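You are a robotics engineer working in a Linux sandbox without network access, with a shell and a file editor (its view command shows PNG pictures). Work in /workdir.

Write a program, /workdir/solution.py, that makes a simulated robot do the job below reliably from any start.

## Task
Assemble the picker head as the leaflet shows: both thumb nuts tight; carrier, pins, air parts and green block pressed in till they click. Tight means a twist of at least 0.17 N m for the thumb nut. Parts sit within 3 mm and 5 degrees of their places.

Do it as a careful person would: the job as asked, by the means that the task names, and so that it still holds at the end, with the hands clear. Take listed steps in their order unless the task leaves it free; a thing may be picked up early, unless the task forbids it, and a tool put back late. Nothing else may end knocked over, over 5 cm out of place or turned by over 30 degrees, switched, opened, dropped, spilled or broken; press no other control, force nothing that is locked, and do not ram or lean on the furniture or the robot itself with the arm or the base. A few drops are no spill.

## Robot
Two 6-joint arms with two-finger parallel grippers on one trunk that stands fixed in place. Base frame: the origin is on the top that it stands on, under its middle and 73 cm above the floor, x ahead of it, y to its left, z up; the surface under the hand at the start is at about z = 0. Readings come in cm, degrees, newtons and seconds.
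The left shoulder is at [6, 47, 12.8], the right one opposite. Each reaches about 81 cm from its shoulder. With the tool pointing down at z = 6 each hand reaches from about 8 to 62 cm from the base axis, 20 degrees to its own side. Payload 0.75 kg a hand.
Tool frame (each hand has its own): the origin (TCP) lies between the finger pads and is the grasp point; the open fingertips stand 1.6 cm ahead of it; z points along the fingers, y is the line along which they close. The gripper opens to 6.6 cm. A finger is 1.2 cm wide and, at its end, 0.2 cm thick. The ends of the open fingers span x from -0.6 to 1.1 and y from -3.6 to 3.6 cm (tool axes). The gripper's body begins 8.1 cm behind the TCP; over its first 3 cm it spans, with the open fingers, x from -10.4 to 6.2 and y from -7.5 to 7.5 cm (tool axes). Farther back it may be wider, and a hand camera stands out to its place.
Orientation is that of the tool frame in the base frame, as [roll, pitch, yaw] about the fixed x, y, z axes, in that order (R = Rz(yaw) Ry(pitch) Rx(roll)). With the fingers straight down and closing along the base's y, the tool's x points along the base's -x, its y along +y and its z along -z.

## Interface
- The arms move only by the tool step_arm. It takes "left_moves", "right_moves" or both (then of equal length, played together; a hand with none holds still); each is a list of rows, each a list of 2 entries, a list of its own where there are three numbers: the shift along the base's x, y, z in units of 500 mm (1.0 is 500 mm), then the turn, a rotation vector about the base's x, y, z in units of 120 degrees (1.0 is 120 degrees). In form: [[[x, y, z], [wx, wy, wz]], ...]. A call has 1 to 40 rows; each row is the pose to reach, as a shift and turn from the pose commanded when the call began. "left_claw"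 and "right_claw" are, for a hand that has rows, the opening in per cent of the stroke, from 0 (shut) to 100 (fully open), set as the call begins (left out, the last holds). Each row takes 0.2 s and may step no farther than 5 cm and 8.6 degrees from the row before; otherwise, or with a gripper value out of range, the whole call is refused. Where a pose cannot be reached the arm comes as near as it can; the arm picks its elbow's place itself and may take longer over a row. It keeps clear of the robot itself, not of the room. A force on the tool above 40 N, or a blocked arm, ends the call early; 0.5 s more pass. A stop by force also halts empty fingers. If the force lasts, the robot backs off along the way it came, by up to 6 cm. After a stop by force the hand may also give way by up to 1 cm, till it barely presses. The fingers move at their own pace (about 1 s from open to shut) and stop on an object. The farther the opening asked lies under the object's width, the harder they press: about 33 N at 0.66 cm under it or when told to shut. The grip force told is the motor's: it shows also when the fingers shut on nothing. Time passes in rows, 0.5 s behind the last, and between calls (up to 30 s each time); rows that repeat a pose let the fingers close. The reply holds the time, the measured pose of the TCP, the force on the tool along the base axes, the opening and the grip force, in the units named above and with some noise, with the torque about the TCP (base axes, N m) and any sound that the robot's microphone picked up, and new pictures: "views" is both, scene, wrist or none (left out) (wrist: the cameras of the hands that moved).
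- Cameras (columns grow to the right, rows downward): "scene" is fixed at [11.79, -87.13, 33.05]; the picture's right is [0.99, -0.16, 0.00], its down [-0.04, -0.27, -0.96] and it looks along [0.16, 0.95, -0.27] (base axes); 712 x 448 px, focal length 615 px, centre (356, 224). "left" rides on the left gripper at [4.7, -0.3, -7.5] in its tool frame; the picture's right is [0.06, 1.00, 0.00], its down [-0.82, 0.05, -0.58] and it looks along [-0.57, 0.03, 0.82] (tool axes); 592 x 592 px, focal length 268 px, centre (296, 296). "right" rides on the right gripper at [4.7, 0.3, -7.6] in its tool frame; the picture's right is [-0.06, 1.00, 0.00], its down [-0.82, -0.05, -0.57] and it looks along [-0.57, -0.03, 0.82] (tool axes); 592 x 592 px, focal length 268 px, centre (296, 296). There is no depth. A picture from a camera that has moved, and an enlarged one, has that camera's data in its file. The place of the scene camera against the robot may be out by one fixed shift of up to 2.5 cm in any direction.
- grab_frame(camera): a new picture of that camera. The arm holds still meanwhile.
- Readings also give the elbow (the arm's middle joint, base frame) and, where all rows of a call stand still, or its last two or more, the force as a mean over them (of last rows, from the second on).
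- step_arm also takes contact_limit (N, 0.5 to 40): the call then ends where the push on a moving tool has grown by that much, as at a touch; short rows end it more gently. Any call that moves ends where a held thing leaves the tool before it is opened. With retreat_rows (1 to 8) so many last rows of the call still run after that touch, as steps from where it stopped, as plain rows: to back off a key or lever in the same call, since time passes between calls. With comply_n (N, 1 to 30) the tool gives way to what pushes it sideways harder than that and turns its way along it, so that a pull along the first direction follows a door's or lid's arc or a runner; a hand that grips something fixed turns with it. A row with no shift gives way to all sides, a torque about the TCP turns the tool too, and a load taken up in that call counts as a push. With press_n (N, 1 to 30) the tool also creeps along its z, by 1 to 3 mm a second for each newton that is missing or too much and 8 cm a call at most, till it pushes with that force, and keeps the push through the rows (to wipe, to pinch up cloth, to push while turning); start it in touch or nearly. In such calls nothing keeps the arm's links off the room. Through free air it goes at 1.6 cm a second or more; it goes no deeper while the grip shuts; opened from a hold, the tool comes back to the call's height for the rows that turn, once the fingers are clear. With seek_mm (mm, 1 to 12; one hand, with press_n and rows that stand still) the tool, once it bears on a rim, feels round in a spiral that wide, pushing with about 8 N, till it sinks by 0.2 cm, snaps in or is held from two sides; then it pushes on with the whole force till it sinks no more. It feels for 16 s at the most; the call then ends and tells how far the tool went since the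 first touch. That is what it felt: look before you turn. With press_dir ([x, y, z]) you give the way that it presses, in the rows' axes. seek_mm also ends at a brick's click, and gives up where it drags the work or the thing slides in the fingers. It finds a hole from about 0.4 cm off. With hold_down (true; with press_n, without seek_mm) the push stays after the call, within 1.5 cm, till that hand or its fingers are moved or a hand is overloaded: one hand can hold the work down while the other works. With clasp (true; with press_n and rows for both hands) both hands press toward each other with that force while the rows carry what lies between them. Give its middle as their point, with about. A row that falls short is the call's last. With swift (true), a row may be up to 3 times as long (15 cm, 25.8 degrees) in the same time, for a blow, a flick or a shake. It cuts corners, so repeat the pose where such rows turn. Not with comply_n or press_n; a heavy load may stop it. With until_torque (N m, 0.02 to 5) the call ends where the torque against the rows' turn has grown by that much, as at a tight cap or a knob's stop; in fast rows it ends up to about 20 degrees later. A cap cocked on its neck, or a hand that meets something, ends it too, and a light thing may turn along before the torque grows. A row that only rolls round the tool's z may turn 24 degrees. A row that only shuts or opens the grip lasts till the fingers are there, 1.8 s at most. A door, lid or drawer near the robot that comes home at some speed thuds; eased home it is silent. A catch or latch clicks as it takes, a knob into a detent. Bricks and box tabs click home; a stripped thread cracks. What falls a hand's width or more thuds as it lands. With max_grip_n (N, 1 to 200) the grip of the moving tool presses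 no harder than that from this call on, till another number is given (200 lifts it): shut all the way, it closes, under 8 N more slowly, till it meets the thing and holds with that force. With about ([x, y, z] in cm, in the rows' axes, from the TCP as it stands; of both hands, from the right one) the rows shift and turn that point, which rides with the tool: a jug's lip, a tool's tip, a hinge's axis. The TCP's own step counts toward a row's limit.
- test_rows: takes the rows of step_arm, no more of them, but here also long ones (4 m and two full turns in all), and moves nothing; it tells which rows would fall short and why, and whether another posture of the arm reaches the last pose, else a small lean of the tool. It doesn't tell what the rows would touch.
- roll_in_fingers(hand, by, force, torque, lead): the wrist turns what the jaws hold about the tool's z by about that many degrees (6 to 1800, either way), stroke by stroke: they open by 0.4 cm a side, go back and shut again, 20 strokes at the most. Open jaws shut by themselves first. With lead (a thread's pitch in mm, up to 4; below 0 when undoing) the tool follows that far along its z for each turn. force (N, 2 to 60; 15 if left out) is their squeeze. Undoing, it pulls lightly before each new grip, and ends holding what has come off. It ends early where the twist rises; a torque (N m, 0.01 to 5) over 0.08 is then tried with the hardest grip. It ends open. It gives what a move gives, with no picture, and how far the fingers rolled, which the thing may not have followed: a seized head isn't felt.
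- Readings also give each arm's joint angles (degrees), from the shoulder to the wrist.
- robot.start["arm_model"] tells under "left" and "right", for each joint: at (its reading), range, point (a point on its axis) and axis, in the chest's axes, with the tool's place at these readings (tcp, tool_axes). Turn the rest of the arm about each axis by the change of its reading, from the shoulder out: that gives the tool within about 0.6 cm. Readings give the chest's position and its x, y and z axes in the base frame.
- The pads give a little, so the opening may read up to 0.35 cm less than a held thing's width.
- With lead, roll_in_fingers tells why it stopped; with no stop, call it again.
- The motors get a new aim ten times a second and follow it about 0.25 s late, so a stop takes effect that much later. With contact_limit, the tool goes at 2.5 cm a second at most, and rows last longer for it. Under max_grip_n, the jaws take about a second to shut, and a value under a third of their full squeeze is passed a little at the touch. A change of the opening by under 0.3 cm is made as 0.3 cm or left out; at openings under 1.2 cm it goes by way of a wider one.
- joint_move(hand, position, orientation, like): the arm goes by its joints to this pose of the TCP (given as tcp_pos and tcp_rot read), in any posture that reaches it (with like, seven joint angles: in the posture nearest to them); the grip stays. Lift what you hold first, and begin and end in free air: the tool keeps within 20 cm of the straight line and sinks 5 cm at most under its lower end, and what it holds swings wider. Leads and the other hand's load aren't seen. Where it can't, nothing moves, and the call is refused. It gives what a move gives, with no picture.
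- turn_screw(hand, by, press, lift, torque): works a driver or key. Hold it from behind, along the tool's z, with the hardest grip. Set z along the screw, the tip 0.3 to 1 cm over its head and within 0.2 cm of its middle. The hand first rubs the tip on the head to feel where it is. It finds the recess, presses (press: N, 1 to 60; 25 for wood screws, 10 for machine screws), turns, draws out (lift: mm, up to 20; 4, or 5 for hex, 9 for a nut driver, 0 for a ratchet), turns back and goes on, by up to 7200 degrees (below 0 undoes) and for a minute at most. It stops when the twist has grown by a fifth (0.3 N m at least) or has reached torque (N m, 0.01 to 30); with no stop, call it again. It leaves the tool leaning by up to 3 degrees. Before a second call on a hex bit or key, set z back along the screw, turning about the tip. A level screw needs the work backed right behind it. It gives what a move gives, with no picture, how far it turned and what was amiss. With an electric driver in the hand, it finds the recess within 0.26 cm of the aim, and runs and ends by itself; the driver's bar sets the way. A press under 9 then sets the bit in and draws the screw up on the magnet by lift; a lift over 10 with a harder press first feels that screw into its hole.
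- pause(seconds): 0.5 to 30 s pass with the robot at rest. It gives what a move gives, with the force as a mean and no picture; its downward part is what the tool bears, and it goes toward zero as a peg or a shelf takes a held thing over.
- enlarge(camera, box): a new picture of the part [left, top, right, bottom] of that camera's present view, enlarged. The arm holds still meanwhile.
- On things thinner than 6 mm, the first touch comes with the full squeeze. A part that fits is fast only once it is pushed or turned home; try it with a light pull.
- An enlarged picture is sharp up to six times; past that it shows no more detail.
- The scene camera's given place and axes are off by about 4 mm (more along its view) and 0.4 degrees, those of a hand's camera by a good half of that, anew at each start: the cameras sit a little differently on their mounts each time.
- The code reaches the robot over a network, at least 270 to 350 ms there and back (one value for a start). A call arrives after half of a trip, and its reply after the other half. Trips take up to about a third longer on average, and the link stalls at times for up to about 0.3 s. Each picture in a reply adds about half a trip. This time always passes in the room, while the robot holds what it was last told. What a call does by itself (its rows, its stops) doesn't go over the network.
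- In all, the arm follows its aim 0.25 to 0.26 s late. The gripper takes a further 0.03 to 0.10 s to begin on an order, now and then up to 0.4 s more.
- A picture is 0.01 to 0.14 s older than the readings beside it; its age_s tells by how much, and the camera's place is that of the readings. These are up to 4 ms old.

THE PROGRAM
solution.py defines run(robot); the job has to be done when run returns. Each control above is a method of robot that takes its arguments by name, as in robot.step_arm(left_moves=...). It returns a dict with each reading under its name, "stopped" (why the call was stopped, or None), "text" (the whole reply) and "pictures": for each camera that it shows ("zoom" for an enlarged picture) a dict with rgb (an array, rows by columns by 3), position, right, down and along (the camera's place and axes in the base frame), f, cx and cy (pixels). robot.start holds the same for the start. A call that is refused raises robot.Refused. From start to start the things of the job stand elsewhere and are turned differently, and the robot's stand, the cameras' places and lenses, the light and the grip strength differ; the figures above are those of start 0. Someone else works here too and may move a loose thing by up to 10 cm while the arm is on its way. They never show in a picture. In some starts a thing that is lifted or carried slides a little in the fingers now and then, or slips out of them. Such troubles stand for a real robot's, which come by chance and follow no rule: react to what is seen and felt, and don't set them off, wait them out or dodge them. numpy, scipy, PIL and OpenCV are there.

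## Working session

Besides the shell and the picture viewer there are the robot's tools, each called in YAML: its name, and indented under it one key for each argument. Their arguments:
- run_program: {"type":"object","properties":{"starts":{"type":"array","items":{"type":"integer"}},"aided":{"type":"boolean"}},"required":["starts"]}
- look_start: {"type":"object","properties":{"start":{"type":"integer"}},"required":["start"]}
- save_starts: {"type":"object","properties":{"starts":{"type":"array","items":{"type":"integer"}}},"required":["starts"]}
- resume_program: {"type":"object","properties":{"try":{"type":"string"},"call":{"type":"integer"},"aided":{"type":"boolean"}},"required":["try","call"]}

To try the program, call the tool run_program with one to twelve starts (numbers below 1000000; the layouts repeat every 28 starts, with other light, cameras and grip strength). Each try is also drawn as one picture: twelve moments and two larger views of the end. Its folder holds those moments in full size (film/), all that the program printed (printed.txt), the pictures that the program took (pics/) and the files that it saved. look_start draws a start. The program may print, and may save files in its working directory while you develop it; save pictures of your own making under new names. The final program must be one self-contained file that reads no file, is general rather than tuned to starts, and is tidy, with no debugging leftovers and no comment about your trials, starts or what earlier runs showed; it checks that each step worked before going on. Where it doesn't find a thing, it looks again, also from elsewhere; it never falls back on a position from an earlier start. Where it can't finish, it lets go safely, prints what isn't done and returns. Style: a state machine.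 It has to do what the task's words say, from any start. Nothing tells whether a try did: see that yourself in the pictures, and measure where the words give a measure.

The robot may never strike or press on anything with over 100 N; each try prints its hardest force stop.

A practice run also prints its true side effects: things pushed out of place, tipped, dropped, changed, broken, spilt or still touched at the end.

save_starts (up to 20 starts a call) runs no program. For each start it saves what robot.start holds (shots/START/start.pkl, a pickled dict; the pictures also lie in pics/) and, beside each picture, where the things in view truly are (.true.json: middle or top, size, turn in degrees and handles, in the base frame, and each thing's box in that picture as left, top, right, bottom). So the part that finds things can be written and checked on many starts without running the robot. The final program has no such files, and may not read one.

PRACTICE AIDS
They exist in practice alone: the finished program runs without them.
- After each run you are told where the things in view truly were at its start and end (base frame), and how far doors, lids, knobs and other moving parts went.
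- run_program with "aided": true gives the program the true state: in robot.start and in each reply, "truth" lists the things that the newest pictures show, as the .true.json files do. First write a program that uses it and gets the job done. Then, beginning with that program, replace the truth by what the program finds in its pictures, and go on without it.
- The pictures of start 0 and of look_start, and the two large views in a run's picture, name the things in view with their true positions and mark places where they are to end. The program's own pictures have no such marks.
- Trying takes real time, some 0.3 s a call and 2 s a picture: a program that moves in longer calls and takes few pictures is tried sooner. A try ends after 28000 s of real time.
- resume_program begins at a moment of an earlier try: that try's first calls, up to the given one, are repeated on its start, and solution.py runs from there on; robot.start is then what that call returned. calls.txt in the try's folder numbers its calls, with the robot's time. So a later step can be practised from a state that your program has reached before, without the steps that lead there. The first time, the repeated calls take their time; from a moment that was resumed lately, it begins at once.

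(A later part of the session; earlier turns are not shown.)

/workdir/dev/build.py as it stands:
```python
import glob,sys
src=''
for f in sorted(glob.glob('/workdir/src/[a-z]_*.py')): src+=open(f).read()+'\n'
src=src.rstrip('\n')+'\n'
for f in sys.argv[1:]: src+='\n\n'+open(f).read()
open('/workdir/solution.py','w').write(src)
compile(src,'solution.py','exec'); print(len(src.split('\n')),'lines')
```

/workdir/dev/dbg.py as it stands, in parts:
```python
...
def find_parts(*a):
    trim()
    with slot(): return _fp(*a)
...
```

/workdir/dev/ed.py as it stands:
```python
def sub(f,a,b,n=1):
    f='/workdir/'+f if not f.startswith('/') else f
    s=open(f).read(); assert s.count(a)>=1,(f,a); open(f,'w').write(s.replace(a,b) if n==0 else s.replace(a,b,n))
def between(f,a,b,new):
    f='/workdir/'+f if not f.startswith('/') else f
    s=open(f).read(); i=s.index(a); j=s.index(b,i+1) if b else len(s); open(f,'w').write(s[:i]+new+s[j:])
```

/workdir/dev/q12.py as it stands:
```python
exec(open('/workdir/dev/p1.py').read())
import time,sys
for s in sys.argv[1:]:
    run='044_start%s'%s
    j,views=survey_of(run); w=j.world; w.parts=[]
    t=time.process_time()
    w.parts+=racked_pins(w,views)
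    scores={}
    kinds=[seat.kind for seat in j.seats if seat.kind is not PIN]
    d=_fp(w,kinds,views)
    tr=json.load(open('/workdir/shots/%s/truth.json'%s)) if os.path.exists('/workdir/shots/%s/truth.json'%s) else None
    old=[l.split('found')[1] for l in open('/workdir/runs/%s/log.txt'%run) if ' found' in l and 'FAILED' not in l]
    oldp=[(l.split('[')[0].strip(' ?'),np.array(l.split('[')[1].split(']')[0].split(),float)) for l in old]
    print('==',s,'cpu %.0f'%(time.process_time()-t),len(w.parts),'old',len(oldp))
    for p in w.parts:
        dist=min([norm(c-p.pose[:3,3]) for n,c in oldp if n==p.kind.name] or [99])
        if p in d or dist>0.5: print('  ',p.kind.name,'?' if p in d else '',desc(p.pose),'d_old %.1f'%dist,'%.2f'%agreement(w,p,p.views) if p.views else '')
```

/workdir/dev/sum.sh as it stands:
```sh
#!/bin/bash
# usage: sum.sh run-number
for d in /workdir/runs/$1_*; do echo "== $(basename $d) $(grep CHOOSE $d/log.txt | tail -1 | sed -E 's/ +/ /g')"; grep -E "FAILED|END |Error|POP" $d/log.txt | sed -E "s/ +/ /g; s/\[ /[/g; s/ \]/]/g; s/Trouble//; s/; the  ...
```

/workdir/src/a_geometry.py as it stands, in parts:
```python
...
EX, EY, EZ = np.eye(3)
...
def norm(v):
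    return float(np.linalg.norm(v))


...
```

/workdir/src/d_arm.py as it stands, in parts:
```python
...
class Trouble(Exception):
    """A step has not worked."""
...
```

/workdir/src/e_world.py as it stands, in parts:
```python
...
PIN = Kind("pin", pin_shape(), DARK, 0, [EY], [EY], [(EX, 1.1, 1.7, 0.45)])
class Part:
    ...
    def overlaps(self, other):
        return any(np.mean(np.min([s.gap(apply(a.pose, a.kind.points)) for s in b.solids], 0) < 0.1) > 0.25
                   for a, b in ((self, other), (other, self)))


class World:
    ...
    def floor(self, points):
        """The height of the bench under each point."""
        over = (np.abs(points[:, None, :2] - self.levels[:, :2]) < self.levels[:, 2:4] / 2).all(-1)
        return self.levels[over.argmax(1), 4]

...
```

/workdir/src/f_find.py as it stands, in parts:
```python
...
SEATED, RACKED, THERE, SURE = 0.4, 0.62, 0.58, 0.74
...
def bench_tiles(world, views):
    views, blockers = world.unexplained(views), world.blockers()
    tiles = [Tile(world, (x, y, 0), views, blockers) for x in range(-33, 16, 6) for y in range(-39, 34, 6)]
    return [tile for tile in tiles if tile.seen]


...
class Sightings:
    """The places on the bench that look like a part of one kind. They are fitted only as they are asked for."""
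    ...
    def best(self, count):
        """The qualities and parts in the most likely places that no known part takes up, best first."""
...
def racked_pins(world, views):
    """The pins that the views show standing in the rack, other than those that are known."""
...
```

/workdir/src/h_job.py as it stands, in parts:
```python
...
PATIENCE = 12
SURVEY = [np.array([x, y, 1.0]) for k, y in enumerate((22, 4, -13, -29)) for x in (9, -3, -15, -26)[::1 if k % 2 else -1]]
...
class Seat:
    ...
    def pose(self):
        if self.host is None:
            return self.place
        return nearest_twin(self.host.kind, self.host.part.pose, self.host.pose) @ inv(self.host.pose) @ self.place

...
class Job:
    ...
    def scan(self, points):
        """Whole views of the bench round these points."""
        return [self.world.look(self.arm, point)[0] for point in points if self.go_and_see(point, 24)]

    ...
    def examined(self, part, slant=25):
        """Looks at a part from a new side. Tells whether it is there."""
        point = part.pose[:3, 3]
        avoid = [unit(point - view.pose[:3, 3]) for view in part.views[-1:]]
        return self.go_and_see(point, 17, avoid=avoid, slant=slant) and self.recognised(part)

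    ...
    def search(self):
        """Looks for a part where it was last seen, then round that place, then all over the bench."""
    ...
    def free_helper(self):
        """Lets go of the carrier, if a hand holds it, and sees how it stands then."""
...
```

```bash
cd /workdir; grep -h -E "s cpu" runs/044_start*/log.txt; (timeout 1500 python -u dev/q12.py 4 0 2 3 > /tmp/a.txt 2>&1 &) ; (timeout 1500 python -u dev/q12.py 7 6 8 9 > /tmp/b.txt 2>&1 &); sleep 560; cat /tmp/a.txt /tmp/b.txt
```

```text
  58  114s cpu 203.458365565
  57  114s cpu 185.78470110799998
  58  113s cpu 143.612717763
  57  105s cpu 147.486506765
  58  116s cpu 187.512643586
  57  119s cpu 162.567917684
  57  107s cpu 186.075141675
  58  114s cpu 147.683898728
  57  110s cpu 146.218337567
  57  111s cpu 148.57183863900002
== 4 cpu 259 16 old 16
   air silencer ? [-19.45 -17.3    0.73] z[-0.19  0.98 -0.05] x[-0.98 -0.19 -0.  ] d_old 0.1 0.74
   thumb nut ? [-22.42  -2.3    0.8 ] z[0.   0.01 1.  ] x[ 0.99 -0.13 -0.  ] d_old 0.1 0.72
   air fitting ? [  9.81 -31.88   0.69] z[ 0.92  0.38 -0.01] x[-0.38  0.92  0.09] d_old 0.0 0.70
   pin carrier ? [-18.04 -22.97   1.96] z[ 0.15 -0.08 -0.99] x[-0.99  0.01 -0.15] d_old 56.9 0.61
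   piston ? [-15.42  -3.91   3.53] z[ 0.01 -0.    1.  ] x[ 1.   -0.04 -0.01] d_old 0.0 0.61
== 0 cpu 236 16 old 16
   air silencer ? [-11.18 -33.55   0.71] z[ 0.88 -0.47 -0.04] x[ 0.47  0.88 -0.01] d_old 0.0 0.72
   spring ? [-18.33  13.72   1.42] z[-0.29  0.05  0.96] x[0.96 0.03 0.28] d_old 0.2 0.70
== 7 cpu 257 16 old 16
   air fitting ? [ -8.11 -24.43   1.52] z[-0.    1.   -0.01] x[-0.5   0.01  0.86] d_old 0.0 0.73
   pin carrier ? [-18.34 -11.01   1.15] z[ 0.   -0.02  1.  ] x[0.99 0.16 0.  ] d_old 34.7 0.66
== 6 cpu 232 16 old 16
   thumb nut ? [ -3.34 -29.71   1.63] z[0.04 0.03 1.  ] x[ 1.    0.02 -0.05] d_old 0.0 0.71
   cylinder block ? [-17.1   19.66   3.09] z[-0.13 -0.01  0.99] x[-0.2   0.98 -0.02] d_old 0.1 0.70
   thumb nut ? [-11.82  -0.88   1.57] z[0. 0. 1.] x[ 1.    0.05 -0.  ] d_old 12.9 0.67
   piston ? [-16.09 -21.26   1.85] z[ 0.03 -0.99 -0.11] x[0.98 0.01 0.19] d_old 20.9 0.49
```

```bash
cd /workdir; grep -E "found|recognise (piston|thumb|pin carrier)|sightings" runs/044_start6/log.txt | sed -E 's/ +/ /g' | cut -c1-170 | head -40;  grep -E "recognise (pin carrier)|sightings" runs/044_start4/log.txt | sed -E 's/ +/ /g' | cut -c1-170 | head
```

```text
 57 107s found pin [ 6. -17. 3.54] z[0. 0. 1.] x[1. 0. 0.]
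 57 107s found pin [ 6. -20. 3.54] z[0. 0. 1.] x[1. 0. 0.]
 57 107s found pin [ 6. -23. 3.54] z[0. 0. 1.] x[1. 0. 0.]
 57 107s found pin [ 6. -26. 3.54] z[0. 0. 1.] x[1. 0. 0.]
 57 107s found insulating plate [ 5.26 21.5 2.05] z[0. 0. 1.] x[ 1. -0. -0.]
 57 107s found code reader [-16.3 -25.31 3.4 ] z[-0. 0.01 1. ] x[-0.72 0.7 -0.01]
 57 107s found pin carrier [-18.81 -15.43 1.55] z[-0.56 0.23 0.8 ] x[-0.38 -0.93 0. ]
 57 107s found air silencer [ 2.87 -25.78 1.5 ] z[ 0.61 -0.79 -0.02] x[ 0.79 0.61 -0. ]
 57 107s found thumb nut [ -3.34 -29.72 1.63] z[0.04 0.03 1. ] x[ 1. 0.03 -0.05]
 57 107s found spring [-19.28 -5.41 1.08] z[ 1. -0.02 -0. ] x[0.02 1. 0.08]
 57 107s found end plate [-3.13 21.5 2.05] z[-0. 0. 1.] x[1. 0. 0.]
 57 107s found green block [ -8.78 -29.3 1.6 ] z[ 0.85 -0.53 -0.05] x[ 0.53 0.85 -0.01]
 57 107s found air fitting [ 5.67 -14.13 1.52] z[-0.94 0.34 -0.03] x[-0.34 -0.94 0. ]
 57 107s found thumb nut ? [-24.14 2.96 0.84] z[-0. -0.01 1. ] x[ 1. -0. 0.]
 57 107s found cylinder block ? [-17.08 19.61 3.11] z[-0.13 -0.01 0.99] x[-0.2 0.98 -0.02]
 57 107s found piston ? [-11.79 -0.89 3.52] z[-0. -0.01 1. ] x[1. 0.09 0. ]
 60 142s recognise piston 0.64 [-11.73 -0.9 3.6 ] z[-0.02 -0.01 1. ] x[1. 0.07 0.02] TRUE-est [-0.1 0. -0.1] tilt 0 yaw 113.0 cpu 0.9
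 64 156s recognise thumb nut 0.66 [-24.14 2.89 0.78] z[-0.01 -0.02 1. ] x[1. 0.05 0.01] TRUE-est [-0.1 0. 0. ] tilt 0 yaw 98.0 cpu 1.6
 346 740s recognise piston 0.71 [-11.77 -0.89 3.54] z[0.01 0. 1. ] x[ 1. 0. -0.01] TRUE-est [-0. -0. -0.] tilt 0 yaw 113.0 cpu 0.8
 400 837s recognise thumb nut 0.84 [ -3.3 -29.67 1.61] z[ 0.01 -0. 1. ] x[ 1. -0.03 -0.01] TRUE-est [ 0. -0. -0.] tilt 0 yaw -166.0 cpu 1.2
 502 1189s recognise thumb nut 0.78 [-24.12 2.96 0.87] z[-0.01 -0.02 1. ] x[1. 0.04 0.01] TRUE-est [-0.1 -0.1 -0.1] tilt 0 yaw 98.0 cpu 1.3
 598 1532s recognise pin carrier 0.87 [-18.77 -15.48 1.56] z[-0.55 0.22 0.8 ] x[-0.37 -0.93 -0. ] TRUE-est [-0. 0.1 -0.1] tilt 37 yaw 68.0 cpu 3.8
 68 168s recognise pin carrier 0.83 [18.07 20.92 1.41] z[-0.11 -0.1 -0.99] x[-0.1 -0.99 0.11] TRUE-est [-36. -44. 0.1] tilt 30 yaw 86.0 cpu 2.2
 647 1613s sightings pin carrier 0.65[ -1.5 -15.8 3.7] 0.64[ 5.2 20.7 3.2] 0.62[11.5 -1.2 1.5] 0.56[-0.6 1.1 10.3] cpu 5
 651 1640s recognise pin carrier 0.48 [ -1.8 -18.37 3.36] z[-0. -0.04 1. ] x[ 1. -0.01 0. ] TRUE-est [-16.4 -4.4 -1.9] tilt 21 yaw 100.0 cpu 1.4
 651 1640s recognise pin carrier 0.51 [ -2.7 -18.39 3.46] z[-0.05 0.13 0.99] x[-1. 0.02 -0.06] TRUE-est [-15.5 -4.4 -2. ] tilt 21 yaw 100.0 cpu 0.8
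 655 1652s recognise pin carrier 0.48 [ 5.26 20.82 3.04] z[-0.02 -0.16 -0.99] x[-1. 0.03 0.01] TRUE-est [-23.5 -43.6 -1.5] tilt 21 yaw 100.0 cpu 2.4
 655 1652s recognise pin carrier 0.20 [ 6.17 22.35 3.04] z[ 0.05 -0.1 -0.99] x[-1. 0.03 -0.05] TRUE-est [-24.4 -45.2 -1.5] tilt 21 yaw 100.0 cpu 1.0
 659 1666s recognise pin carrier 0.50 [11.25 -1.27 1.65] z[-0.2 -0.16 0.97] x[0.98 0.01 0.21] TRUE-est [-29.4 -21.5 -0.2] tilt 21 yaw 100.0 cpu 2.0
 659 1666s recognise pin carrier 0.50 [11.47 -3.48 1.68] z[-0.11 -0.22 0.97] x[0.99 0.07 0.12] TRUE-est [-29.7 -19.3 -0.2] tilt 21 yaw 100.0 cpu 1.3
 663 1680s recognise pin carrier 0.56 [-0.96 2.45 9.97] z[-0.06 0.06 1. ] x[ 1. -0.02 0.07] TRUE-est [-17.2 -25.3 -8.5] tilt 21 yaw 100.0 cpu 3.1
 666 1689s recognise pin carrier 0.54 [-0.98 2.57 10. ] z[-0.06 0.02 1. ] x[ 1. -0.01 0.06] TRUE-est [-17.2 -25.4 -8.5] tilt 21 yaw 100.0 cpu 2.9
```

```bash
cd /workdir; cat /tmp/a.txt /tmp/b.txt | tail -32; cat > /tmp/e.py <<'EOF'
exec(open('/workdir/dev/ed.py').read())
f='src/h_job.py'
between(f,'    def search(self):','    # Steadying','''    def search(self):
        """Looks for a part round where it was last seen, then all over the bench, then among those of its colour."""
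        world, views = self.world, []
        last = self.part.pose[:3, 3] * (1, 1, 0) if self.part else np.zeros(3)
        known = world.parts = [part for part in world.parts if part is not self.part]
        points = sorted(SURVEY, key=lambda point: norm(point - last))
        for batch in ([last + EZ * (world.floor(last[None])[0] + 1)], points[:4], points[4:], []):
            views += self.scan(batch)
            if not batch:
                world.parts = [part for part in known if part.mounted or part.kind.hue != self.seat.kind.hue]
            part = self.pick_out(views)
            world.parts = known
            if part:
                world.parts = [other for other in known if other.mounted or not other.overlaps(part)] + [part]
                self.part, self.looks = part, 0
                return self.steady
            self.free_helper()
        self.failures += PATIENCE // 3
        raise Trouble("it is not to be found")

    def pick_out(self, views):
        """An unknown part for the present seat that the views show and a close look bears out, or None."""
        world, kind = self.world, self.seat.kind
        found = [(1.0, pin) for pin in racked_pins(world, views)] if kind is PIN else []
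        found += Sightings(world, kind, views, bench_tiles(world, views)).best(4)
        return next((part for score, part in found if score > THERE - 0.08 and self.examined(part)), None)

''')
between('src/f_find.py','def find_parts','def nearest_twin','''def find_parts(world, kinds, views):
    """Adds a part for each of the listed kinds to the world, the clearest first. Gives those that are in doubt.

    Of two kinds that fit about as well, the taller one explains more of what is seen.
    """
    tiles, kinds, doubtful = bench_tiles(world, views), list(kinds), []
    sightings = {kind: Sightings(world, kind, views, tiles) for kind in dict.fromkeys(kinds)}
    while True:
        found = [f for kind in dict.fromkeys(kinds) for f in sightings[kind].best(2 + kinds.count(kind))
                 if f[0] > THERE - 0.1]
        if not found:
            return doubtful
        score, part = max(found, key=lambda f: f[0] + 0.02 * f[1].kind.height)
        kinds.remove(part.kind)
        world.parts.append(part)
        if score < SURE:
            doubtful.append(part)


''')
EOF
python /tmp/e.py; python dev/build.py dev/dbg.py
```

```text
== 4 cpu 259 16 old 16
   air silencer ? [-19.45 -17.3    0.73] z[-0.19  0.98 -0.05] x[-0.98 -0.19 -0.  ] d_old 0.1 0.74
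   thumb nut ? [-22.42  -2.3    0.8 ] z[0.   0.01 1.  ] x[ 0.99 -0.13 -0.  ] d_old 0.1 0.72
   air fitting ? [  9.81 -31.88   0.69] z[ 0.92  0.38 -0.01] x[-0.38  0.92  0.09] d_old 0.0 0.70
   pin carrier ? [-18.04 -22.97   1.96] z[ 0.15 -0.08 -0.99] x[-0.99  0.01 -0.15] d_old 56.9 0.61
   piston ? [-15.42  -3.91   3.53] z[ 0.01 -0.    1.  ] x[ 1.   -0.04 -0.01] d_old 0.0 0.61
== 0 cpu 236 16 old 16
   air silencer ? [-11.18 -33.55   0.71] z[ 0.88 -0.47 -0.04] x[ 0.47  0.88 -0.01] d_old 0.0 0.72
   spring ? [-18.33  13.72   1.42] z[-0.29  0.05  0.96] x[0.96 0.03 0.28] d_old 0.2 0.70
== 7 cpu 257 16 old 16
   air fitting ? [ -8.11 -24.43   1.52] z[-0.    1.   -0.01] x[-0.5   0.01  0.86] d_old 0.0 0.73
   pin carrier ? [-18.34 -11.01   1.15] z[ 0.   -0.02  1.  ] x[0.99 0.16 0.  ] d_old 34.7 0.66
== 6 cpu 232 16 old 16
   thumb nut ? [ -3.34 -29.71   1.63] z[0.04 0.03 1.  ] x[ 1.    0.02 -0.05] d_old 0.0 0.71
   cylinder block ? [-17.1   19.66   3.09] z[-0.13 -0.01  0.99] x[-0.2   0.98 -0.02] d_old 0.1 0.70
   thumb nut ? [-11.82  -0.88   1.57] z[0. 0. 1.] x[ 1.    0.05 -0.  ] d_old 12.9 0.67
   piston ? [-16.09 -21.26   1.85] z[ 0.03 -0.99 -0.11] x[0.98 0.01 0.19] d_old 20.9 0.49
2783 lines
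```

```bash
cd /workdir; sleep 100; cat /tmp/a.txt /tmp/b.txt | grep -A8 -E "== (2|8|3|9)"; pkill -f q12.py; python -c "import ast;ast.parse(open('solution.py').read())"
```

```text
(no output)
```

run_program:
  starts: [11,12,13,14,15,16,17,3,9,7,4]
  aided: true

```text
start 11: the program ran to its end; ended at 1787 s after 759 calls; force stops 0; side effects: none; picture: runs/045_start11/film.png
truly, at the start (base frame, cm): insulating plate middle [47.8, 25.5, 2.0], turned -90.0 degrees; cylinder block middle [28.6, 25.9, 3.1], turned 149.0 degrees; return spring middle [32.2, 4.2, 1.9], turned 23.0 degrees; brass piston middle [26.4, 9.3, 3.5], turned -144.0 degrees; end plate middle [39.4, 25.5, 2.0], turned -90.0 degrees; code reader middle [35.5, -17.9, 3.4], turned 174.0 degrees; thumb nut middle [18.6, 8.6, 0.8], turned 76.0 degrees; thumb nut middle [43.8, -23.3, 1.6], turned 75.0 degrees; pin carrier middle [32.6, -25.1, 2.0], turned -128.0 degrees; gripper pin middle [48.5, -13.0, 3.6], turned -90.0 degrees; gripper pin middle [48.5, -16.0, 3.6], turned -90.0 degrees; gripper pin middle [48.5, -19.0, 3.6], turned -90.0 degrees; gripper pin middle [48.5, -22.0, 3.6], turned -90.0 degrees; air fitting middle [31.0, -19.5, 1.5], turned -173.0 degrees; air silencer middle [45.3, -10.6, 1.5], turned -76.0 degrees; terminal block middle [51.4, -28.1, 1.1], turned -133.0 degrees
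truly, at the end (base frame, cm): insulating plate middle [42.5, 4.0, 3.0], turned 90.0 degrees; cylinder block middle [42.5, 4.1, 5.7], turned -90.0 degrees; brass piston middle [42.5, 4.1, 9.1], turned 86.0 degrees; end plate middle [42.5, 4.1, 8.4], turned 90.0 degrees; code reader middle [45.1, 12.3, 4.0], turned 90.0 degrees; thumb nut middle [42.5, 8.5, 9.6], turned -43.0 degrees; thumb nut middle [42.5, -0.5, 9.6], turned 76.0 degrees; pin carrier middle [42.5, 4.1, 12.0], turned 0.0 degrees; gripper pin middle [41.2, 5.3, 14.5], turned -122.0 degrees; gripper pin middle [41.1, 2.7, 14.6], turned -89.0 degrees; gripper pin middle [43.7, 2.8, 14.6], turned -45.0 degrees; gripper pin middle [43.7, 5.3, 14.6], turned -90.0 degrees; air fitting middle [38.9, 11.8, 3.5], turned 166.0 degrees; air silencer middle [38.9, -3.8, 3.5], turned 180.0 degrees; terminal block middle [45.1, -4.2, 3.3], turned -89.0 degrees; yellow towel middle [34.5, -42.6, 2.7], its own corners [[26.9, -35.6, 0.7], [35.3, -44.8, 0.3], [40.8, -54.4, 0.3], [29.0, -38.6, 2.7]], 21% lying open
green block: it is not where it was
The picker head is assembled.

start 12: the program ran to its end; ended at 2092 s after 850 calls; force stops 1, the hardest at 40 N; side effects: none; picture: runs/045_start12/film.png
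truly, at the start (base frame, cm): insulating plate middle [42.8, 20.5, 2.0], turned -90.0 degrees; cylinder block middle [26.0, 20.5, 3.1], turned -90.0 degrees; return spring middle [18.2, 21.0, 1.1], turned -90.0 degrees; brass piston middle [27.7, 6.4, 3.5], turned -77.0 degrees; end plate middle [34.4, 20.5, 2.0], turned -90.0 degrees; code reader middle [50.1, -10.3, 1.5], turned -87.0 degrees; thumb nut middle [17.2, 11.2, 0.8], turned 174.0 degrees; thumb nut middle [19.5, -15.8, 1.0], turned 165.0 degrees; pin carrier middle [25.3, -20.4, 2.0], turned -112.0 degrees; gripper pin middle [43.5, -18.0, 3.6], turned -90.0 degrees; gripper pin middle [43.5, -21.0, 3.6], turned -90.0 degrees; gripper pin middle [43.5, -24.0, 3.6], turned -90.0 degrees; gripper pin middle [43.5, -27.0, 3.6], turned -90.0 degrees; air fitting middle [35.2, -32.9, 0.7], turned -95.0 degrees; air silencer middle [46.7, -26.8, 1.5], turned -47.0 degrees; terminal block middle [48.0, -18.2, 1.3], turned 0.0 degrees
truly, at the end (base frame, cm): insulating plate middle [37.5, -1.0, 3.0], turned 90.0 degrees; cylinder block middle [37.4, -1.0, 5.7], turned -90.0 degrees; brass piston middle [37.4, -1.0, 9.1], turned -78.0 degrees; end plate middle [37.5, -1.0, 8.4], turned 90.0 degrees; code reader middle [40.0, 7.2, 4.0], turned -90.0 degrees; thumb nut middle [37.5, 3.5, 9.6], turned 24.0 degrees; thumb nut middle [37.5, -5.5, 9.6], turned 69.0 degrees; pin carrier middle [37.4, -1.0, 12.0], turned 90.0 degrees; gripper pin middle [36.2, 0.3, 14.6], turned -136.0 degrees; gripper pin middle [38.7, -2.2, 14.5], turned 15.0 degrees; gripper pin middle [36.2, -2.2, 14.5], turned -135.0 degrees; gripper pin middle [38.7, 0.3, 14.6], turned -90.0 degrees; air fitting middle [33.9, 6.8,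 3.5], turned -25.0 degrees; air silencer middle [33.9, -8.8, 3.5], turned 57.0 degrees; terminal block middle [40.0, -9.2, 3.3], turned -90.0 degrees; yellow towel middle [29.5, -47.6, 2.7], its own corners [[21.9, -40.6, 0.7], [30.3, -49.8, 0.3], [35.8, -59.4, 0.3], [24.0, -43.6, 2.7]], 21% lying open
The picker head is assembled.

start 13: the program ran to its end; ended at 2409 s after 960 calls; force stops 1, the hardest at 40 N; side effects: none; picture: runs/045_start13/film.png
truly, at the start (base frame, cm): insulating plate middle [47.8, 15.5, 2.0], turned -90.0 degrees; cylinder block middle [24.7, -12.5, 2.9], turned 94.0 degrees; return spring middle [33.3, 5.8, 1.9], turned -5.0 degrees; brass piston middle [19.0, 7.7, 1.0], turned -83.0 degrees; end plate middle [39.4, 15.5, 2.0], turned -90.0 degrees; code reader middle [26.9, -32.2, 3.4], turned 167.0 degrees; thumb nut middle [17.0, -0.1, 0.8], turned -42.0 degrees; thumb nut middle [36.7, -35.9, 1.6], turned 30.0 degrees; pin carrier middle [29.2, -24.6, 2.0], turned -44.0 degrees; gripper pin middle [48.5, -23.0, 3.6], turned -90.0 degrees; gripper pin middle [48.5, -26.0, 3.6], turned -90.0 degrees; gripper pin middle [48.5, -29.0, 3.6], turned -90.0 degrees; gripper pin middle [48.5, -32.0, 3.6], turned -90.0 degrees; air fitting middle [45.3, -20.9, 1.5], turned 9.0 degrees; air silencer middle [49.7, -34.9, 1.5], turned -110.0 degrees; terminal block middle [35.8, -27.2, 1.6], turned 139.0 degrees
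truly, at the end (base frame, cm): insulating plate middle [42.5, -6.0, 3.0], turned -90.0 degrees; cylinder block middle [42.5, -6.0, 5.7], turned -90.0 degrees; brass piston middle [42.5, -5.9, 9.1], turned -31.0 degrees; end plate middle [42.5, -6.0, 8.4], turned -90.0 degrees; code reader middle [45.2, 2.2, 4.0], turned 90.0 degrees; thumb nut middle [42.5, -1.5, 9.6], turned -151.0 degrees; thumb nut middle [42.5, -10.5, 9.6], turned -112.0 degrees; pin carrier middle [42.5, -6.0, 12.0], turned 180.0 degrees; gripper pin middle [41.2, -4.7, 14.6], turned -119.0 degrees; gripper pin middle [43.7, -7.2, 14.5], turned 0.0 degrees; gripper pin middle [41.2, -7.2, 14.5], turned -105.0 degrees; gripper pin middle [43.7, -4.8, 14.6], turned -76.0 degrees; air fitting middle [38.9, 1.8, 3.5], turned -47.0 degrees; air silencer middle [38.9, -13.8, 3.5], turned 61.0 degrees; terminal block middle [45.1, -14.2, 3.3], turned -90.0 degrees; yellow towel middle [34.5, -52.6, 2.7], its own corners [[26.9, -45.6, 0.7], [35.3, -54.8, 0.3], [40.8, -64.4, 0.3], [29.0, -48.6, 2.7]], 21% lying open
air silencer: the fingers missed it
air silencer: the fingers missed it
air silencer: stopped in row 3 (right hand): the held thing left the tool; the commanded pose is now the measured one
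air silencer: the fingers missed it
air silencer: the fingers missed it
air silencer: the fingers missed it
pin carrier: stopped in row 5 (right hand): the held thing left the tool; the commanded pose is now the measured one
The picker head is assembled.

start 14: the program ran to its end; ended at 1931 s after 813 calls; force stops 0; side effects: none; picture: runs/045_start14/film.png
truly, at the start (base frame, cm): insulating plate middle [37.8, 30.5, 2.0], turned -90.0 degrees; cylinder block middle [13.5, 29.1, 2.8], turned 59.0 degrees; return spring middle [23.1, 14.1, 1.9], turned -95.0 degrees; brass piston middle [21.4, 4.4, 3.5], turned -55.0 degrees; end plate middle [29.4, 30.5, 2.0], turned -90.0 degrees; code reader middle [23.7, -20.7, 3.4], turned -128.0 degrees; thumb nut middle [16.2, 6.7, 1.6], turned 23.0 degrees; thumb nut middle [14.6, -11.1, 0.9], turned 56.0 degrees; pin carrier middle [14.4, -4.8, 1.2], turned -16.0 degrees; gripper pin middle [38.5, -8.0, 3.6], turned -90.0 degrees; gripper pin middle [38.5, -11.0, 3.6], turned -90.0 degrees; gripper pin middle [38.5, -14.0, 3.6], turned -90.0 degrees; gripper pin middle [38.5, -17.0, 3.6], turned -90.0 degrees; air fitting middle [39.2, -3.9, 1.5], turned -115.0 degrees; air silencer middle [13.2, -18.5, 0.7], turned -29.0 degrees; terminal block middle [21.8, -3.2, 1.6], turned -139.0 degrees
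truly, at the end (base frame, cm): insulating plate middle [32.5, 9.0, 3.0], turned -90.0 degrees; cylinder block middle [32.5, 9.0, 5.7], turned -90.0 degrees; brass piston middle [32.5, 9.1, 9.1], turned 165.0 degrees; end plate middle [32.5, 9.0, 8.4], turned 90.0 degrees; code reader middle [35.1, 17.2, 4.0], turned 90.0 degrees; thumb nut middle [32.5, 4.5, 9.6], turned -4.0 degrees; thumb nut middle [32.5, 13.5, 9.6], turned 142.0 degrees; pin carrier middle [32.5, 9.1, 12.0], turned -90.0 degrees; gripper pin middle [33.8, 10.3, 14.6], turned -106.0 degrees; gripper pin middle [31.3, 10.2, 14.6], turned -135.0 degrees; gripper pin middle [33.8, 7.8, 14.5], turned -135.0 degrees; gripper pin middle [31.3, 7.8, 14.5], turned -29.0 degrees; air fitting middle [28.9, 16.8, 3.5], turned 143.0 degrees; air silencer middle [28.9, 1.2, 3.5], turned 74.0 degrees; terminal block middle [35.1, 0.8, 3.3], turned -90.0 degrees; yellow towel middle [24.5, -37.6, 2.7], its own corners [[16.9, -30.5, 0.7], [25.3, -39.8, 0.3], [30.8, -49.4, 0.3], [19.0, -33.6, 2.7]], 21% lying open
code reader: stopped in row 6 (left hand): the held thing left the tool; the commanded pose is now the measured one
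The picker head is assembled.

start 15: the program ran to its end; ended at 1821 s after 782 calls; force stops 0; side effects: none; picture: runs/045_start15/film.png
truly, at the start (base frame, cm): insulating plate middle [47.8, 30.5, 2.0], turned -90.0 degrees; cylinder block middle [27.8, 28.5, 3.1], turned 45.0 degrees; return spring middle [28.7, 19.5, 1.9], turned 33.0 degrees; brass piston middle [27.6, 13.2, 3.5], turned -55.0 degrees; end plate middle [39.4, 30.5, 2.0], turned -90.0 degrees; code reader middle [29.4, -11.7, 3.4], turned 14.0 degrees; thumb nut middle [21.8, 10.9, 0.8], turned 11.0 degrees; thumb nut middle [24.6, -3.4, 0.9], turned -81.0 degrees; pin carrier middle [31.4, -1.9, 2.0], turned -51.0 degrees; gripper pin middle [48.5, -8.0, 3.6], turned -90.0 degrees; gripper pin middle [48.5, -11.0, 3.6], turned -90.0 degrees; gripper pin middle [48.5, -14.0, 3.6], turned -90.0 degrees; gripper pin middle [48.5, -17.0, 3.6], turned -90.0 degrees; air fitting middle [27.5, -23.1, 1.0], turned 167.0 degrees; air silencer middle [38.1, -20.6, 1.5], turned 25.0 degrees; terminal block middle [30.1, -17.4, 1.6], turned 17.0 degrees
truly, at the end (base frame, cm): insulating plate middle [42.5, 9.1, 3.0], turned -90.0 degrees; cylinder block middle [42.5, 9.1, 5.7], turned 90.0 degrees; brass piston middle [42.5, 9.0, 9.1], turned 60.0 degrees; end plate middle [42.5, 9.1, 8.4], turned -90.0 degrees; code reader middle [45.1, 17.3, 4.0], turned -90.0 degrees; thumb nut middle [42.5, 4.5, 9.6], turned -123.0 degrees; thumb nut middle [42.5, 13.5, 9.6], turned 155.0 degrees; pin carrier middle [42.5, 9.0, 12.0], turned -90.0 degrees; gripper pin middle [43.7, 10.2, 14.6], turned 1.0 degrees; gripper pin middle [41.2, 10.2, 14.5], turned -121.0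 degrees; gripper pin middle [43.7, 7.8, 14.6], turned -120.0 degrees; gripper pin middle [41.2, 7.8, 14.5], turned -121.0 degrees; air fitting middle [38.9, 16.8, 3.5], turned 129.0 degrees; air silencer middle [38.9, 1.2, 3.5], turned 180.0 degrees; terminal block middle [45.0, 0.8, 3.3], turned -90.0 degrees; yellow towel middle [34.5, -37.5, 2.7], its own corners [[26.9, -30.5, 0.7], [35.3, -39.8, 0.3], [40.8, -49.4, 0.3], [29.0, -33.6, 2.7]], 21% lying open
The picker head is assembled.

start 16: the program ran to its end; ended at 2091 s after 896 calls; force stops 0; side effects: none; picture: runs/045_start16/film.png
truly, at the start (base frame, cm): insulating plate middle [47.8, 15.5, 2.0], turned -90.0 degrees; cylinder block middle [23.9, 12.6, 2.9], turned -39.0 degrees; return spring middle [31.9, -3.8, 1.9], turned -85.0 degrees; brass piston middle [24.3, 3.2, 2.7], turned -154.0 degrees; end plate middle [39.4, 15.5, 2.0], turned -90.0 degrees; code reader middle [44.3, -36.3, 3.4], turned -178.0 degrees; thumb nut middle [19.2, -6.4, 0.8], turned 169.0 degrees; thumb nut middle [43.1, -19.0, 1.6], turned -3.0 degrees; pin carrier middle [24.4, -24.7, 1.2], turned -134.0 degrees; gripper pin middle [48.5, -23.0, 3.6], turned -90.0 degrees; gripper pin middle [48.5, -26.0, 3.6], turned -90.0 degrees; gripper pin middle [48.5, -29.0, 3.6], turned -90.0 degrees; gripper pin middle [48.5, -32.0, 3.6], turned -90.0 degrees; air fitting middle [32.0, -23.5, 1.5], turned -80.0 degrees; air silencer middle [53.2, -36.2, 1.1], turned 84.0 degrees; terminal block middle [36.0, -28.3, 1.6], turned -68.0 degrees
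truly, at the end (base frame, cm): insulating plate middle [42.5, -6.0, 3.0], turned -90.0 degrees; cylinder block middle [42.5, -6.0, 5.7], turned 90.0 degrees; brass piston middle [42.5, -6.1, 9.1], turned -97.0 degrees; end plate middle [42.6, -6.0, 8.4], turned -90.0 degrees; code reader middle [45.1, 2.3, 4.0], turned 90.0 degrees; thumb nut middle [42.5, -1.5, 9.6], turned -8.0 degrees; thumb nut middle [42.5, -10.5, 9.6], turned 159.0 degrees; pin carrier middle [42.5, -6.1, 12.0], turned 180.0 degrees; gripper pin middle [41.3, -4.8, 14.6], turned -120.0 degrees; gripper pin middle [43.8, -7.3, 14.5], turned -15.0 degrees; gripper pin middle [41.3, -7.3, 14.6], turned -45.0 degrees; gripper pin middle [43.8, -4.8, 14.5], turned -75.0 degrees; air fitting middle [38.9, 1.8, 3.5], turned 87.0 degrees; air silencer middle [38.9, -13.8, 3.5], turned 178.0 degrees; terminal block middle [45.1, -14.2, 3.3], turned -90.0 degrees; yellow towel middle [34.5, -52.6, 2.7], its own corners [[26.9, -45.6, 0.7], [35.3, -54.8, 0.3], [40.8, -64.4, 0.3], [29.0, -48.6, 2.7]], 21% lying open
air fitting: it is not where it was
cylinder block: it does not go in
cylinder block: it does not go in
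The picker head is assembled.

start 17: the program ran to its end; ended at 2008 s after 846 calls; force stops 0; side effects: none; picture: runs/045_start17/film.png
truly, at the start (base frame, cm): insulating plate middle [47.8, 15.5, 2.0], turned -90.0 degrees; cylinder block middle [16.6, 9.0, 2.3], turned -119.0 degrees; return spring middle [27.3, 3.0, 1.9], turned 107.0 degrees; brass piston middle [24.3, -4.0, 2.7], turned -66.0 degrees; end plate middle [39.4, 15.5, 2.0], turned -90.0 degrees; code reader middle [21.0, -15.2, 1.2], turned -110.0 degrees; thumb nut middle [33.6, -5.5, 1.6], turned -178.0 degrees; thumb nut middle [29.5, -18.9, 1.6], turned -19.0 degrees; pin carrier middle [35.3, -25.2, 2.0], turned 86.0 degrees; gripper pin middle [48.5, -23.0, 3.6], turned -90.0 degrees; gripper pin middle [48.5, -26.0, 3.6], turned -90.0 degrees; gripper pin middle [48.5, -29.0, 3.6], turned -90.0 degrees; gripper pin middle [48.5, -32.0, 3.6], turned -90.0 degrees; air fitting middle [26.0, -39.0, 0.7], turned -145.0 degrees; air silencer middle [29.9, -39.5, 0.7], turned 67.0 degrees; terminal block middle [48.6, -38.0, 1.1], turned -90.0 degrees
truly, at the end (base frame, cm): insulating plate middle [42.5, -6.0, 3.0], turned -90.0 degrees; cylinder block middle [42.5, -6.0, 5.7], turned -90.0 degrees; brass piston middle [42.5, -6.0, 9.1], turned -42.0 degrees; end plate middle [42.6, -6.0, 8.4], turned -90.0 degrees; code reader middle [45.2, 2.3, 4.0], turned 90.0 degrees; thumb nut middle [42.5, -1.5, 9.6], turned -109.0 degrees; thumb nut middle [42.5, -10.5, 9.6], turned -134.0 degrees; pin carrier middle [42.5, -6.0, 12.0], turned 0.0 degrees; gripper pin middle [41.3, -4.7, 14.5], turned -119.0 degrees; gripper pin middle [43.8, -7.2,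 14.5], turned -14.0 degrees; gripper pin middle [41.3, -7.2, 14.5], turned -45.0 degrees; gripper pin middle [43.8, -4.7, 14.6], turned -75.0 degrees; air fitting middle [38.9, 1.8, 3.5], turned -91.0 degrees; air silencer middle [38.9, -13.8, 3.5], turned -15.0 degrees; terminal block middle [45.1, -14.2, 3.3], turned -90.0 degrees; yellow towel middle [34.5, -52.6, 2.7], its own corners [[26.9, -45.6, 0.7], [35.3, -54.8, 0.3], [40.8, -64.4, 0.3], [29.0, -48.6, 2.7]], 21% lying open
air silencer: it does not click
The picker head is assembled.

start 3: the program ran to its end; ended at 1832 s after 744 calls; force stops 0; side effects: none; picture: runs/045_start3/film.png
truly, at the start (base frame, cm): insulating plate middle [37.8, 30.5, 2.0], turned -90.0 degrees; cylinder block middle [12.8, 28.7, 2.8], turned -7.0 degrees; return spring middle [17.5, 21.6, 1.9], turned 89.0 degrees; brass piston middle [9.0, 16.6, 1.0], turned 94.0 degrees; end plate middle [29.4, 30.5, 2.0], turned -90.0 degrees; code reader middle [26.0, -7.6, 3.4], turned 62.0 degrees; thumb nut middle [23.3, 22.0, 1.6], turned -34.0 degrees; thumb nut middle [21.1, -11.8, 1.6], turned 149.0 degrees; pin carrier middle [43.6, -2.1, 1.5], turned -76.0 degrees; gripper pin middle [38.5, -8.0, 3.6], turned -90.0 degrees; gripper pin middle [38.5, -11.0, 3.6], turned -90.0 degrees; gripper pin middle [38.5, -14.0, 3.6], turned -90.0 degrees; gripper pin middle [38.5, -17.0, 3.6], turned -90.0 degrees; air fitting middle [33.2, -22.9, 1.0], turned -140.0 degrees; air silencer middle [22.2, -23.0, 0.9], turned 1.0 degrees; terminal block middle [19.0, -17.4, 1.6], turned -163.0 degrees
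truly, at the end (base frame, cm): insulating plate middle [32.4, 9.1, 3.0], turned -90.0 degrees; cylinder block middle [32.5, 9.0, 5.7], turned -90.0 degrees; brass piston middle [32.5, 9.0, 9.1], turned 85.0 degrees; end plate middle [32.5, 9.0, 8.4], turned 90.0 degrees; code reader middle [35.1, 17.2, 4.0], turned -90.0 degrees; thumb nut middle [32.5, 4.5, 9.6], turned -99.0 degrees; thumb nut middle [32.5, 13.5, 9.6], turned -142.0 degrees; pin carrier middle [32.5, 9.0, 12.0], turned 0.0 degrees; gripper pin middle [33.8, 10.2, 14.5], turned -105.0 degrees; gripper pin middle [31.3, 10.2, 14.5], turned -135.0 degrees; gripper pin middle [33.8, 7.8, 14.6], turned -107.0 degrees; gripper pin middle [31.3, 7.7, 14.5], turned -120.0 degrees; air fitting middle [28.9, 16.8, 3.5], turned 152.0 degrees; air silencer middle [28.9, 1.2, 3.5], turned 15.0 degrees; terminal block middle [35.0, 0.8, 3.3], turned -90.0 degrees; yellow towel middle [24.5, -37.6, 2.7], its own corners [[16.9, -30.5, 0.7], [25.3, -39.8, 0.3], [30.8, -49.4, 0.3], [19.0, -33.6, 2.8]], 21% lying open
cylinder block: stopped in row 6 (left hand): the held thing left the tool; the commanded pose is now the measured one
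end plate: it sits badly
end plate: stopped in row 5 (left hand): the held thing left the tool; the commanded pose is now the measured one
The picker head is assembled.

start 9: the program ran to its end; ended at 2185 s after 877 calls; force stops 0; side effects: none; picture: runs/045_start9/film.png
truly, at the start (base frame, cm): insulating plate middle [37.8, 30.5, 2.0], turned -90.0 degrees; cylinder block middle [17.2, 29.2, 3.1], turned -153.0 degrees; return spring middle [10.4, 10.5, 1.1], turned 65.0 degrees; brass piston middle [23.3, 16.8, 3.5], turned -19.0 degrees; end plate middle [29.4, 30.5, 2.0], turned -90.0 degrees; code reader middle [36.8, -21.0, 3.4], turned -27.0 degrees; thumb nut middle [11.1, 18.3, 0.8], turned -68.0 degrees; thumb nut middle [17.4, 2.0, 1.6], turned -7.0 degrees; pin carrier middle [21.5, -7.0, 2.0], turned -90.0 degrees; gripper pin middle [38.5, -8.0, 3.6], turned -90.0 degrees; gripper pin middle [38.5, -11.0, 3.6], turned -90.0 degrees; gripper pin middle [38.5, -14.0, 3.6], turned -90.0 degrees; gripper pin middle [38.5, -17.0, 3.6], turned -90.0 degrees; air fitting middle [26.1, -16.4, 1.5], turned -30.0 degrees; air silencer middle [42.3, -17.0, 1.4], turned 93.0 degrees; terminal block middle [20.3, -13.9, 1.6], turned -48.0 degrees
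truly, at the end (base frame, cm): insulating plate middle [32.4, 9.1, 3.0], turned -90.0 degrees; cylinder block middle [32.4, 9.0, 5.7], turned -90.0 degrees; brass piston middle [32.5, 9.0, 9.1], turned -34.0 degrees; end plate middle [32.5, 9.0, 8.4], turned 90.0 degrees; code reader middle [35.1, 17.2, 4.0], turned -90.0 degrees; thumb nut middle [32.5, 13.5, 9.6], turned 60.0 degrees; thumb nut middle [32.5, 4.5, 9.6], turned 18.0 degrees; pin carrier middle [32.5, 9.0, 12.1], turned 90.0 degrees; gripper pin middle [31.3, 10.2, 14.6], turned -151.0 degrees; gripper pin middle [33.8, 7.7, 14.5], turned -17.0 degrees; gripper pin middle [31.3, 7.7, 14.5], turned -44.0 degrees; gripper pin middle [33.8, 10.2, 14.6], turned -44.0 degrees; air fitting middle [28.9, 16.8, 3.5], turned -46.0 degrees; air silencer middle [28.9, 1.2, 3.5], turned -180.0 degrees; terminal block middle [35.1, 0.8, 3.3], turned -90.0 degrees; yellow towel middle [24.5, -37.6, 2.7], its own corners [[16.9, -30.5, 0.7], [25.3, -39.8, 0.3], [30.8, -49.4, 0.3], [19.0, -33.6, 2.7]], 21% lying open
end plate: stopped in row 6 (left hand): the held thing left the tool; the commanded pose is now the measured one
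thumb nut: the hand has no room at the seat
thumb nut: it had to be laid aside
The picker head is assembled.

start 7: the program ran to its end; ended at 1906 s after 799 calls; force stops 0; side effects: none; picture: runs/045_start7/film.png
truly, at the start (base frame, cm): insulating plate middle [37.8, 25.5, 2.0], turned -90.0 degrees; cylinder block middle [14.7, 20.1, 3.0], turned 10.0 degrees; return spring middle [3.6, 21.9, 1.1], turned 2.0 degrees; brass piston middle [22.1, 12.4, 3.5], turned -23.0 degrees; end plate middle [29.4, 25.5, 2.0], turned -90.0 degrees; code reader middle [44.6, -2.1, 1.6], turned -158.0 degrees; thumb nut middle [8.0, 1.3, 0.8], turned 148.0 degrees; thumb nut middle [18.1, -18.8, 1.6], turned -1.0 degrees; pin carrier middle [14.2, -7.0, 1.2], turned -81.0 degrees; gripper pin middle [38.5, -13.0, 3.6], turned -90.0 degrees; gripper pin middle [38.5, -16.0, 3.6], turned -90.0 degrees; gripper pin middle [38.5, -19.0, 3.6], turned -90.0 degrees; gripper pin middle [38.5, -22.0, 3.6], turned -90.0 degrees; air fitting middle [24.4, -20.4, 1.5], turned -180.0 degrees; air silencer middle [24.5, -5.2, 1.5], turned 117.0 degrees; terminal block middle [26.7, -12.5, 1.6], turned 99.0 degrees
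truly, at the end (base frame, cm): insulating plate middle [32.5, 4.0, 3.0], turned -90.0 degrees; cylinder block middle [32.5, 4.0, 5.7], turned -90.0 degrees; brass piston middle [32.5, 4.0, 9.1], turned -7.0 degrees; end plate middle [32.5, 4.0, 8.4], turned -90.0 degrees; code reader middle [35.1, 12.1, 4.0], turned -90.0 degrees; thumb nut middle [32.5, 8.5, 9.6], turned -166.0 degrees; thumb nut middle [32.5, -0.5, 9.6], turned -38.0 degrees; pin carrier middle [32.5, 4.0, 12.0], turned -180.0 degrees; gripper pin middle [33.7, 5.3, 14.6], turned -104.0 degrees; gripper pin middle [31.2, 5.2, 14.6], turned -136.0 degrees; gripper pin middle [33.7, 2.8, 14.5], turned 1.0 degrees; gripper pin middle [31.2, 2.7, 14.5], turned -135.0 degrees; air fitting middle [28.9, 11.8, 3.5], turned 149.0 degrees; air silencer middle [28.9, -3.8, 3.5], turned 179.0 degrees; terminal block middle [35.0, -4.2, 3.3], turned -90.0 degrees; yellow towel middle [24.5, -42.6, 2.7], its own corners [[16.9, -35.6, 0.7], [25.3, -44.8, 0.3], [30.8, -54.4, 0.3], [19.0, -38.6, 2.7]], 21% lying open
The picker head is assembled.

start 4: the simulator could not run this start; take another
```

```bash
cd /workdir; sh dev/sum.sh 045 230; for d in runs/045_*; do echo $d snaps $(grep -c "heard: snap" $d/log.txt) $(grep "heard" $d/log.txt | sed -E 's/.*heard: //' | sort | uniq -c | tr '\n' ' '); done; ls runs/045_start4
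```

```text
== 045_start11  750 1766s CHOOSE pin 08:03
 125 293s FAILED 1 'it is not where it was' -> search
 759 1787s END carrier [0. 0.1 12.] t0 y0.0 | pin [-1.3 1.3 14.5] t1 y-122.0 | pin [-1.4 -1.3 14.6] t4 y-89.0 | pin [1.2 -1.2 14.6] t2 y-45.0 | pin [1.2 1.3 14.6] t1 y-90.0
== 045_start12  841 2071s CHOOSE pin 07:51
 850 2092s END carrier [-0.1 0. 12.] t1 y90.0 | pin [-1.3 1.3 14.6] t1 y-136.0 | pin [1.2 -1.2 14.5] t1 y15.0 | pin [-1.3 -1.2 14.5] t1 y-135.0 | pin [1.2 1.3 14.6] t1 y-90.0
== 045_start13  951 2388s CHOOSE pin 08:11
 80 197s FAILED 1 ('the fingers missed it') -> recover
 98 255s FAILED 2 ('the fingers missed it') -> recover
 120 324s FAILED 3 ('stopped in row 3 (right hand): the held thing left the tool') -> recover
 139 376s FAILED 4 ('the fingers missed it') -> recover
 163 444s FAILED 5 ('the fingers missed it') -> recover
 185 509s FAILED 6 ('the fingers missed it') -> recover
 773 2053s FAILED 1 ('stopped in row 5 (right hand): the held thing left the tool') -> recover
 960 2408s END carrier [0. 0. 12.] t1 y180.0 | pin [-1.3 1.3 14.6] t1 y-119.0 | pin [1.2 -1.2 14.5] t1 y0.0 | pin [-1.3 -1.2 14.5] t1 y-105.0 | pin [1.2 1.2 14.6] t1 y-76.0
== 045_start14  804 1911s CHOOSE pin 08:06
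 244 548s FAILED 1 ('stopped in row 6 (left hand): the held thing left the tool') -> recover
 813 1931s END carrier [0. 0.1 12.] t1 y-90.0 | pin [1.3 1.3 14.6] t1 y-106.0 | pin [-1.2 1.2 14.6] t2 y-135.0 | pin [1.3 -1.2 14.5] t1 y-135.0 | pin [-1.2 -1.2 14.5] t1 y-29.0
== 045_start15  773 1801s CHOOSE pin 07:56
 782 1821s END carrier [0. 0. 12.] t0 y-90.0 | pin [1.2 1.2 14.6] t1 y1.0 | pin [-1.3 1.2 14.5] t1 y-121.0 | pin [1.2 -1.2 14.6] t0 y-120.0 | pin [-1.3 -1.2 14.5] t0 y-121.0
== 045_start16  887 2071s CHOOSE pin 07:57
 115 268s FAILED 1 'it is not where it was' -> search
 294 656s FAILED 1 ('it does not go in') -> recover
 321 701s FAILED 2 ('it does not go in') -> recover
 896 2091s END carrier [0. -0.1 12.] t0 y180.0 | pin [-1.2 1.2 14.6] t1 y-120.0 | pin [1.3 -1.3 14.5] t0 y-15.0 | pin [-1.2 -1.3 14.6] t1 y-45.0 | pin [1.3 1.2 14.5] t0 y-75.0
== 045_start17  837 1988s CHOOSE pin 07:50
 111 246s FAILED 1 ('it does not click') -> recover
 846 2008s END carrier [0. 0. 12.] t0 y0.0 | pin [-1.2 1.3 14.5] t0 y-119.0 | pin [1.3 -1.2 14.5] t1 y-14.0 | pin [-1.2 -1.2 14.5] t1 y-45.0 | pin [1.3 1.3 14.6] t1 y-75.0
== 045_start3  735 1811s CHOOSE pin 07:37
 235 518s FAILED 1 ('stopped in row 6 (left hand): the held thing left the tool') -> recover
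 364 786s FAILED 1 'it sits badly' -> steady
 373 806s FAILED 2 ('stopped in row 5 (left hand): the held thing left the tool') -> recover
 744 1832s END carrier [0. 0. 12.] t0 y0.0 | pin [1.3 1.2 14.5] t0 y-105.0 | pin [-1.2 1.2 14.5] t0 y-135.0 | pin [1.3 -1.2 14.6] t1 y-107.0 | pin [-1.2 -1.3 14.5] t0 y-120.0
== 045_start4 
== 045_start7  790 1886s CHOOSE pin 07:49
 799 1905s END carrier [0. 0. 12.] t1 y-180.0 | pin [1.2 1.3 14.6] t1 y-104.0 | pin [-1.3 1.2 14.6] t1 y-136.0 | pin [1.2 -1.2 14.5] t1 y1.0 | pin [-1.3 -1.3 14.5] t1 y-135.0
== 045_start9  865 2159s CHOOSE pin 08:01
 399 892s FAILED 1 ('stopped in row 6 (left hand): the held thing left the tool') -> recover
 550 1353s FAILED 1 ('the hand has no room at the seat') -> recover
 559 1374s FAILED 2 'it had to be laid aside' -> search
 877 2184s END carrier [0. 0. 12.1] t0 y90.0 | pin [-1.2 1.2 14.6] t0 y-151.0 | pin [1.3 -1.3 14.5] t0 y-17.0 | pin [-1.2 -1.3 14.5] t1 y-44.0 | pin [1.3 1.2 14.6] t0 y-44.0
runs/045_start11 snaps 8 8 snap
runs/045_start12 snaps 8 7 snap 1 snap / stopped in row 4 (left hand): the force on the tool passed its limit at 40 N (the readings are from after the stop); the commanded pose is now the measured one
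runs/045_start13 snaps 8 7 snap 1 snap / stopped in row 3 (left hand): the force on the tool passed its limit at 40 N (the readings are from after the stop); the commanded pose is now the measured one
runs/045_start14 snaps 8 8 snap
runs/045_start15 snaps 8 8 snap
runs/045_start16 snaps 8 8 snap
runs/045_start17 snaps 8 8 snap
runs/045_start3 snaps 8 8 snap
runs/045_start4 snaps 0
runs/045_start7 snaps 8 8 snap
runs/045_start9 snaps 8 8 snap
log.txt
pics
printed.txt
solution.py
```

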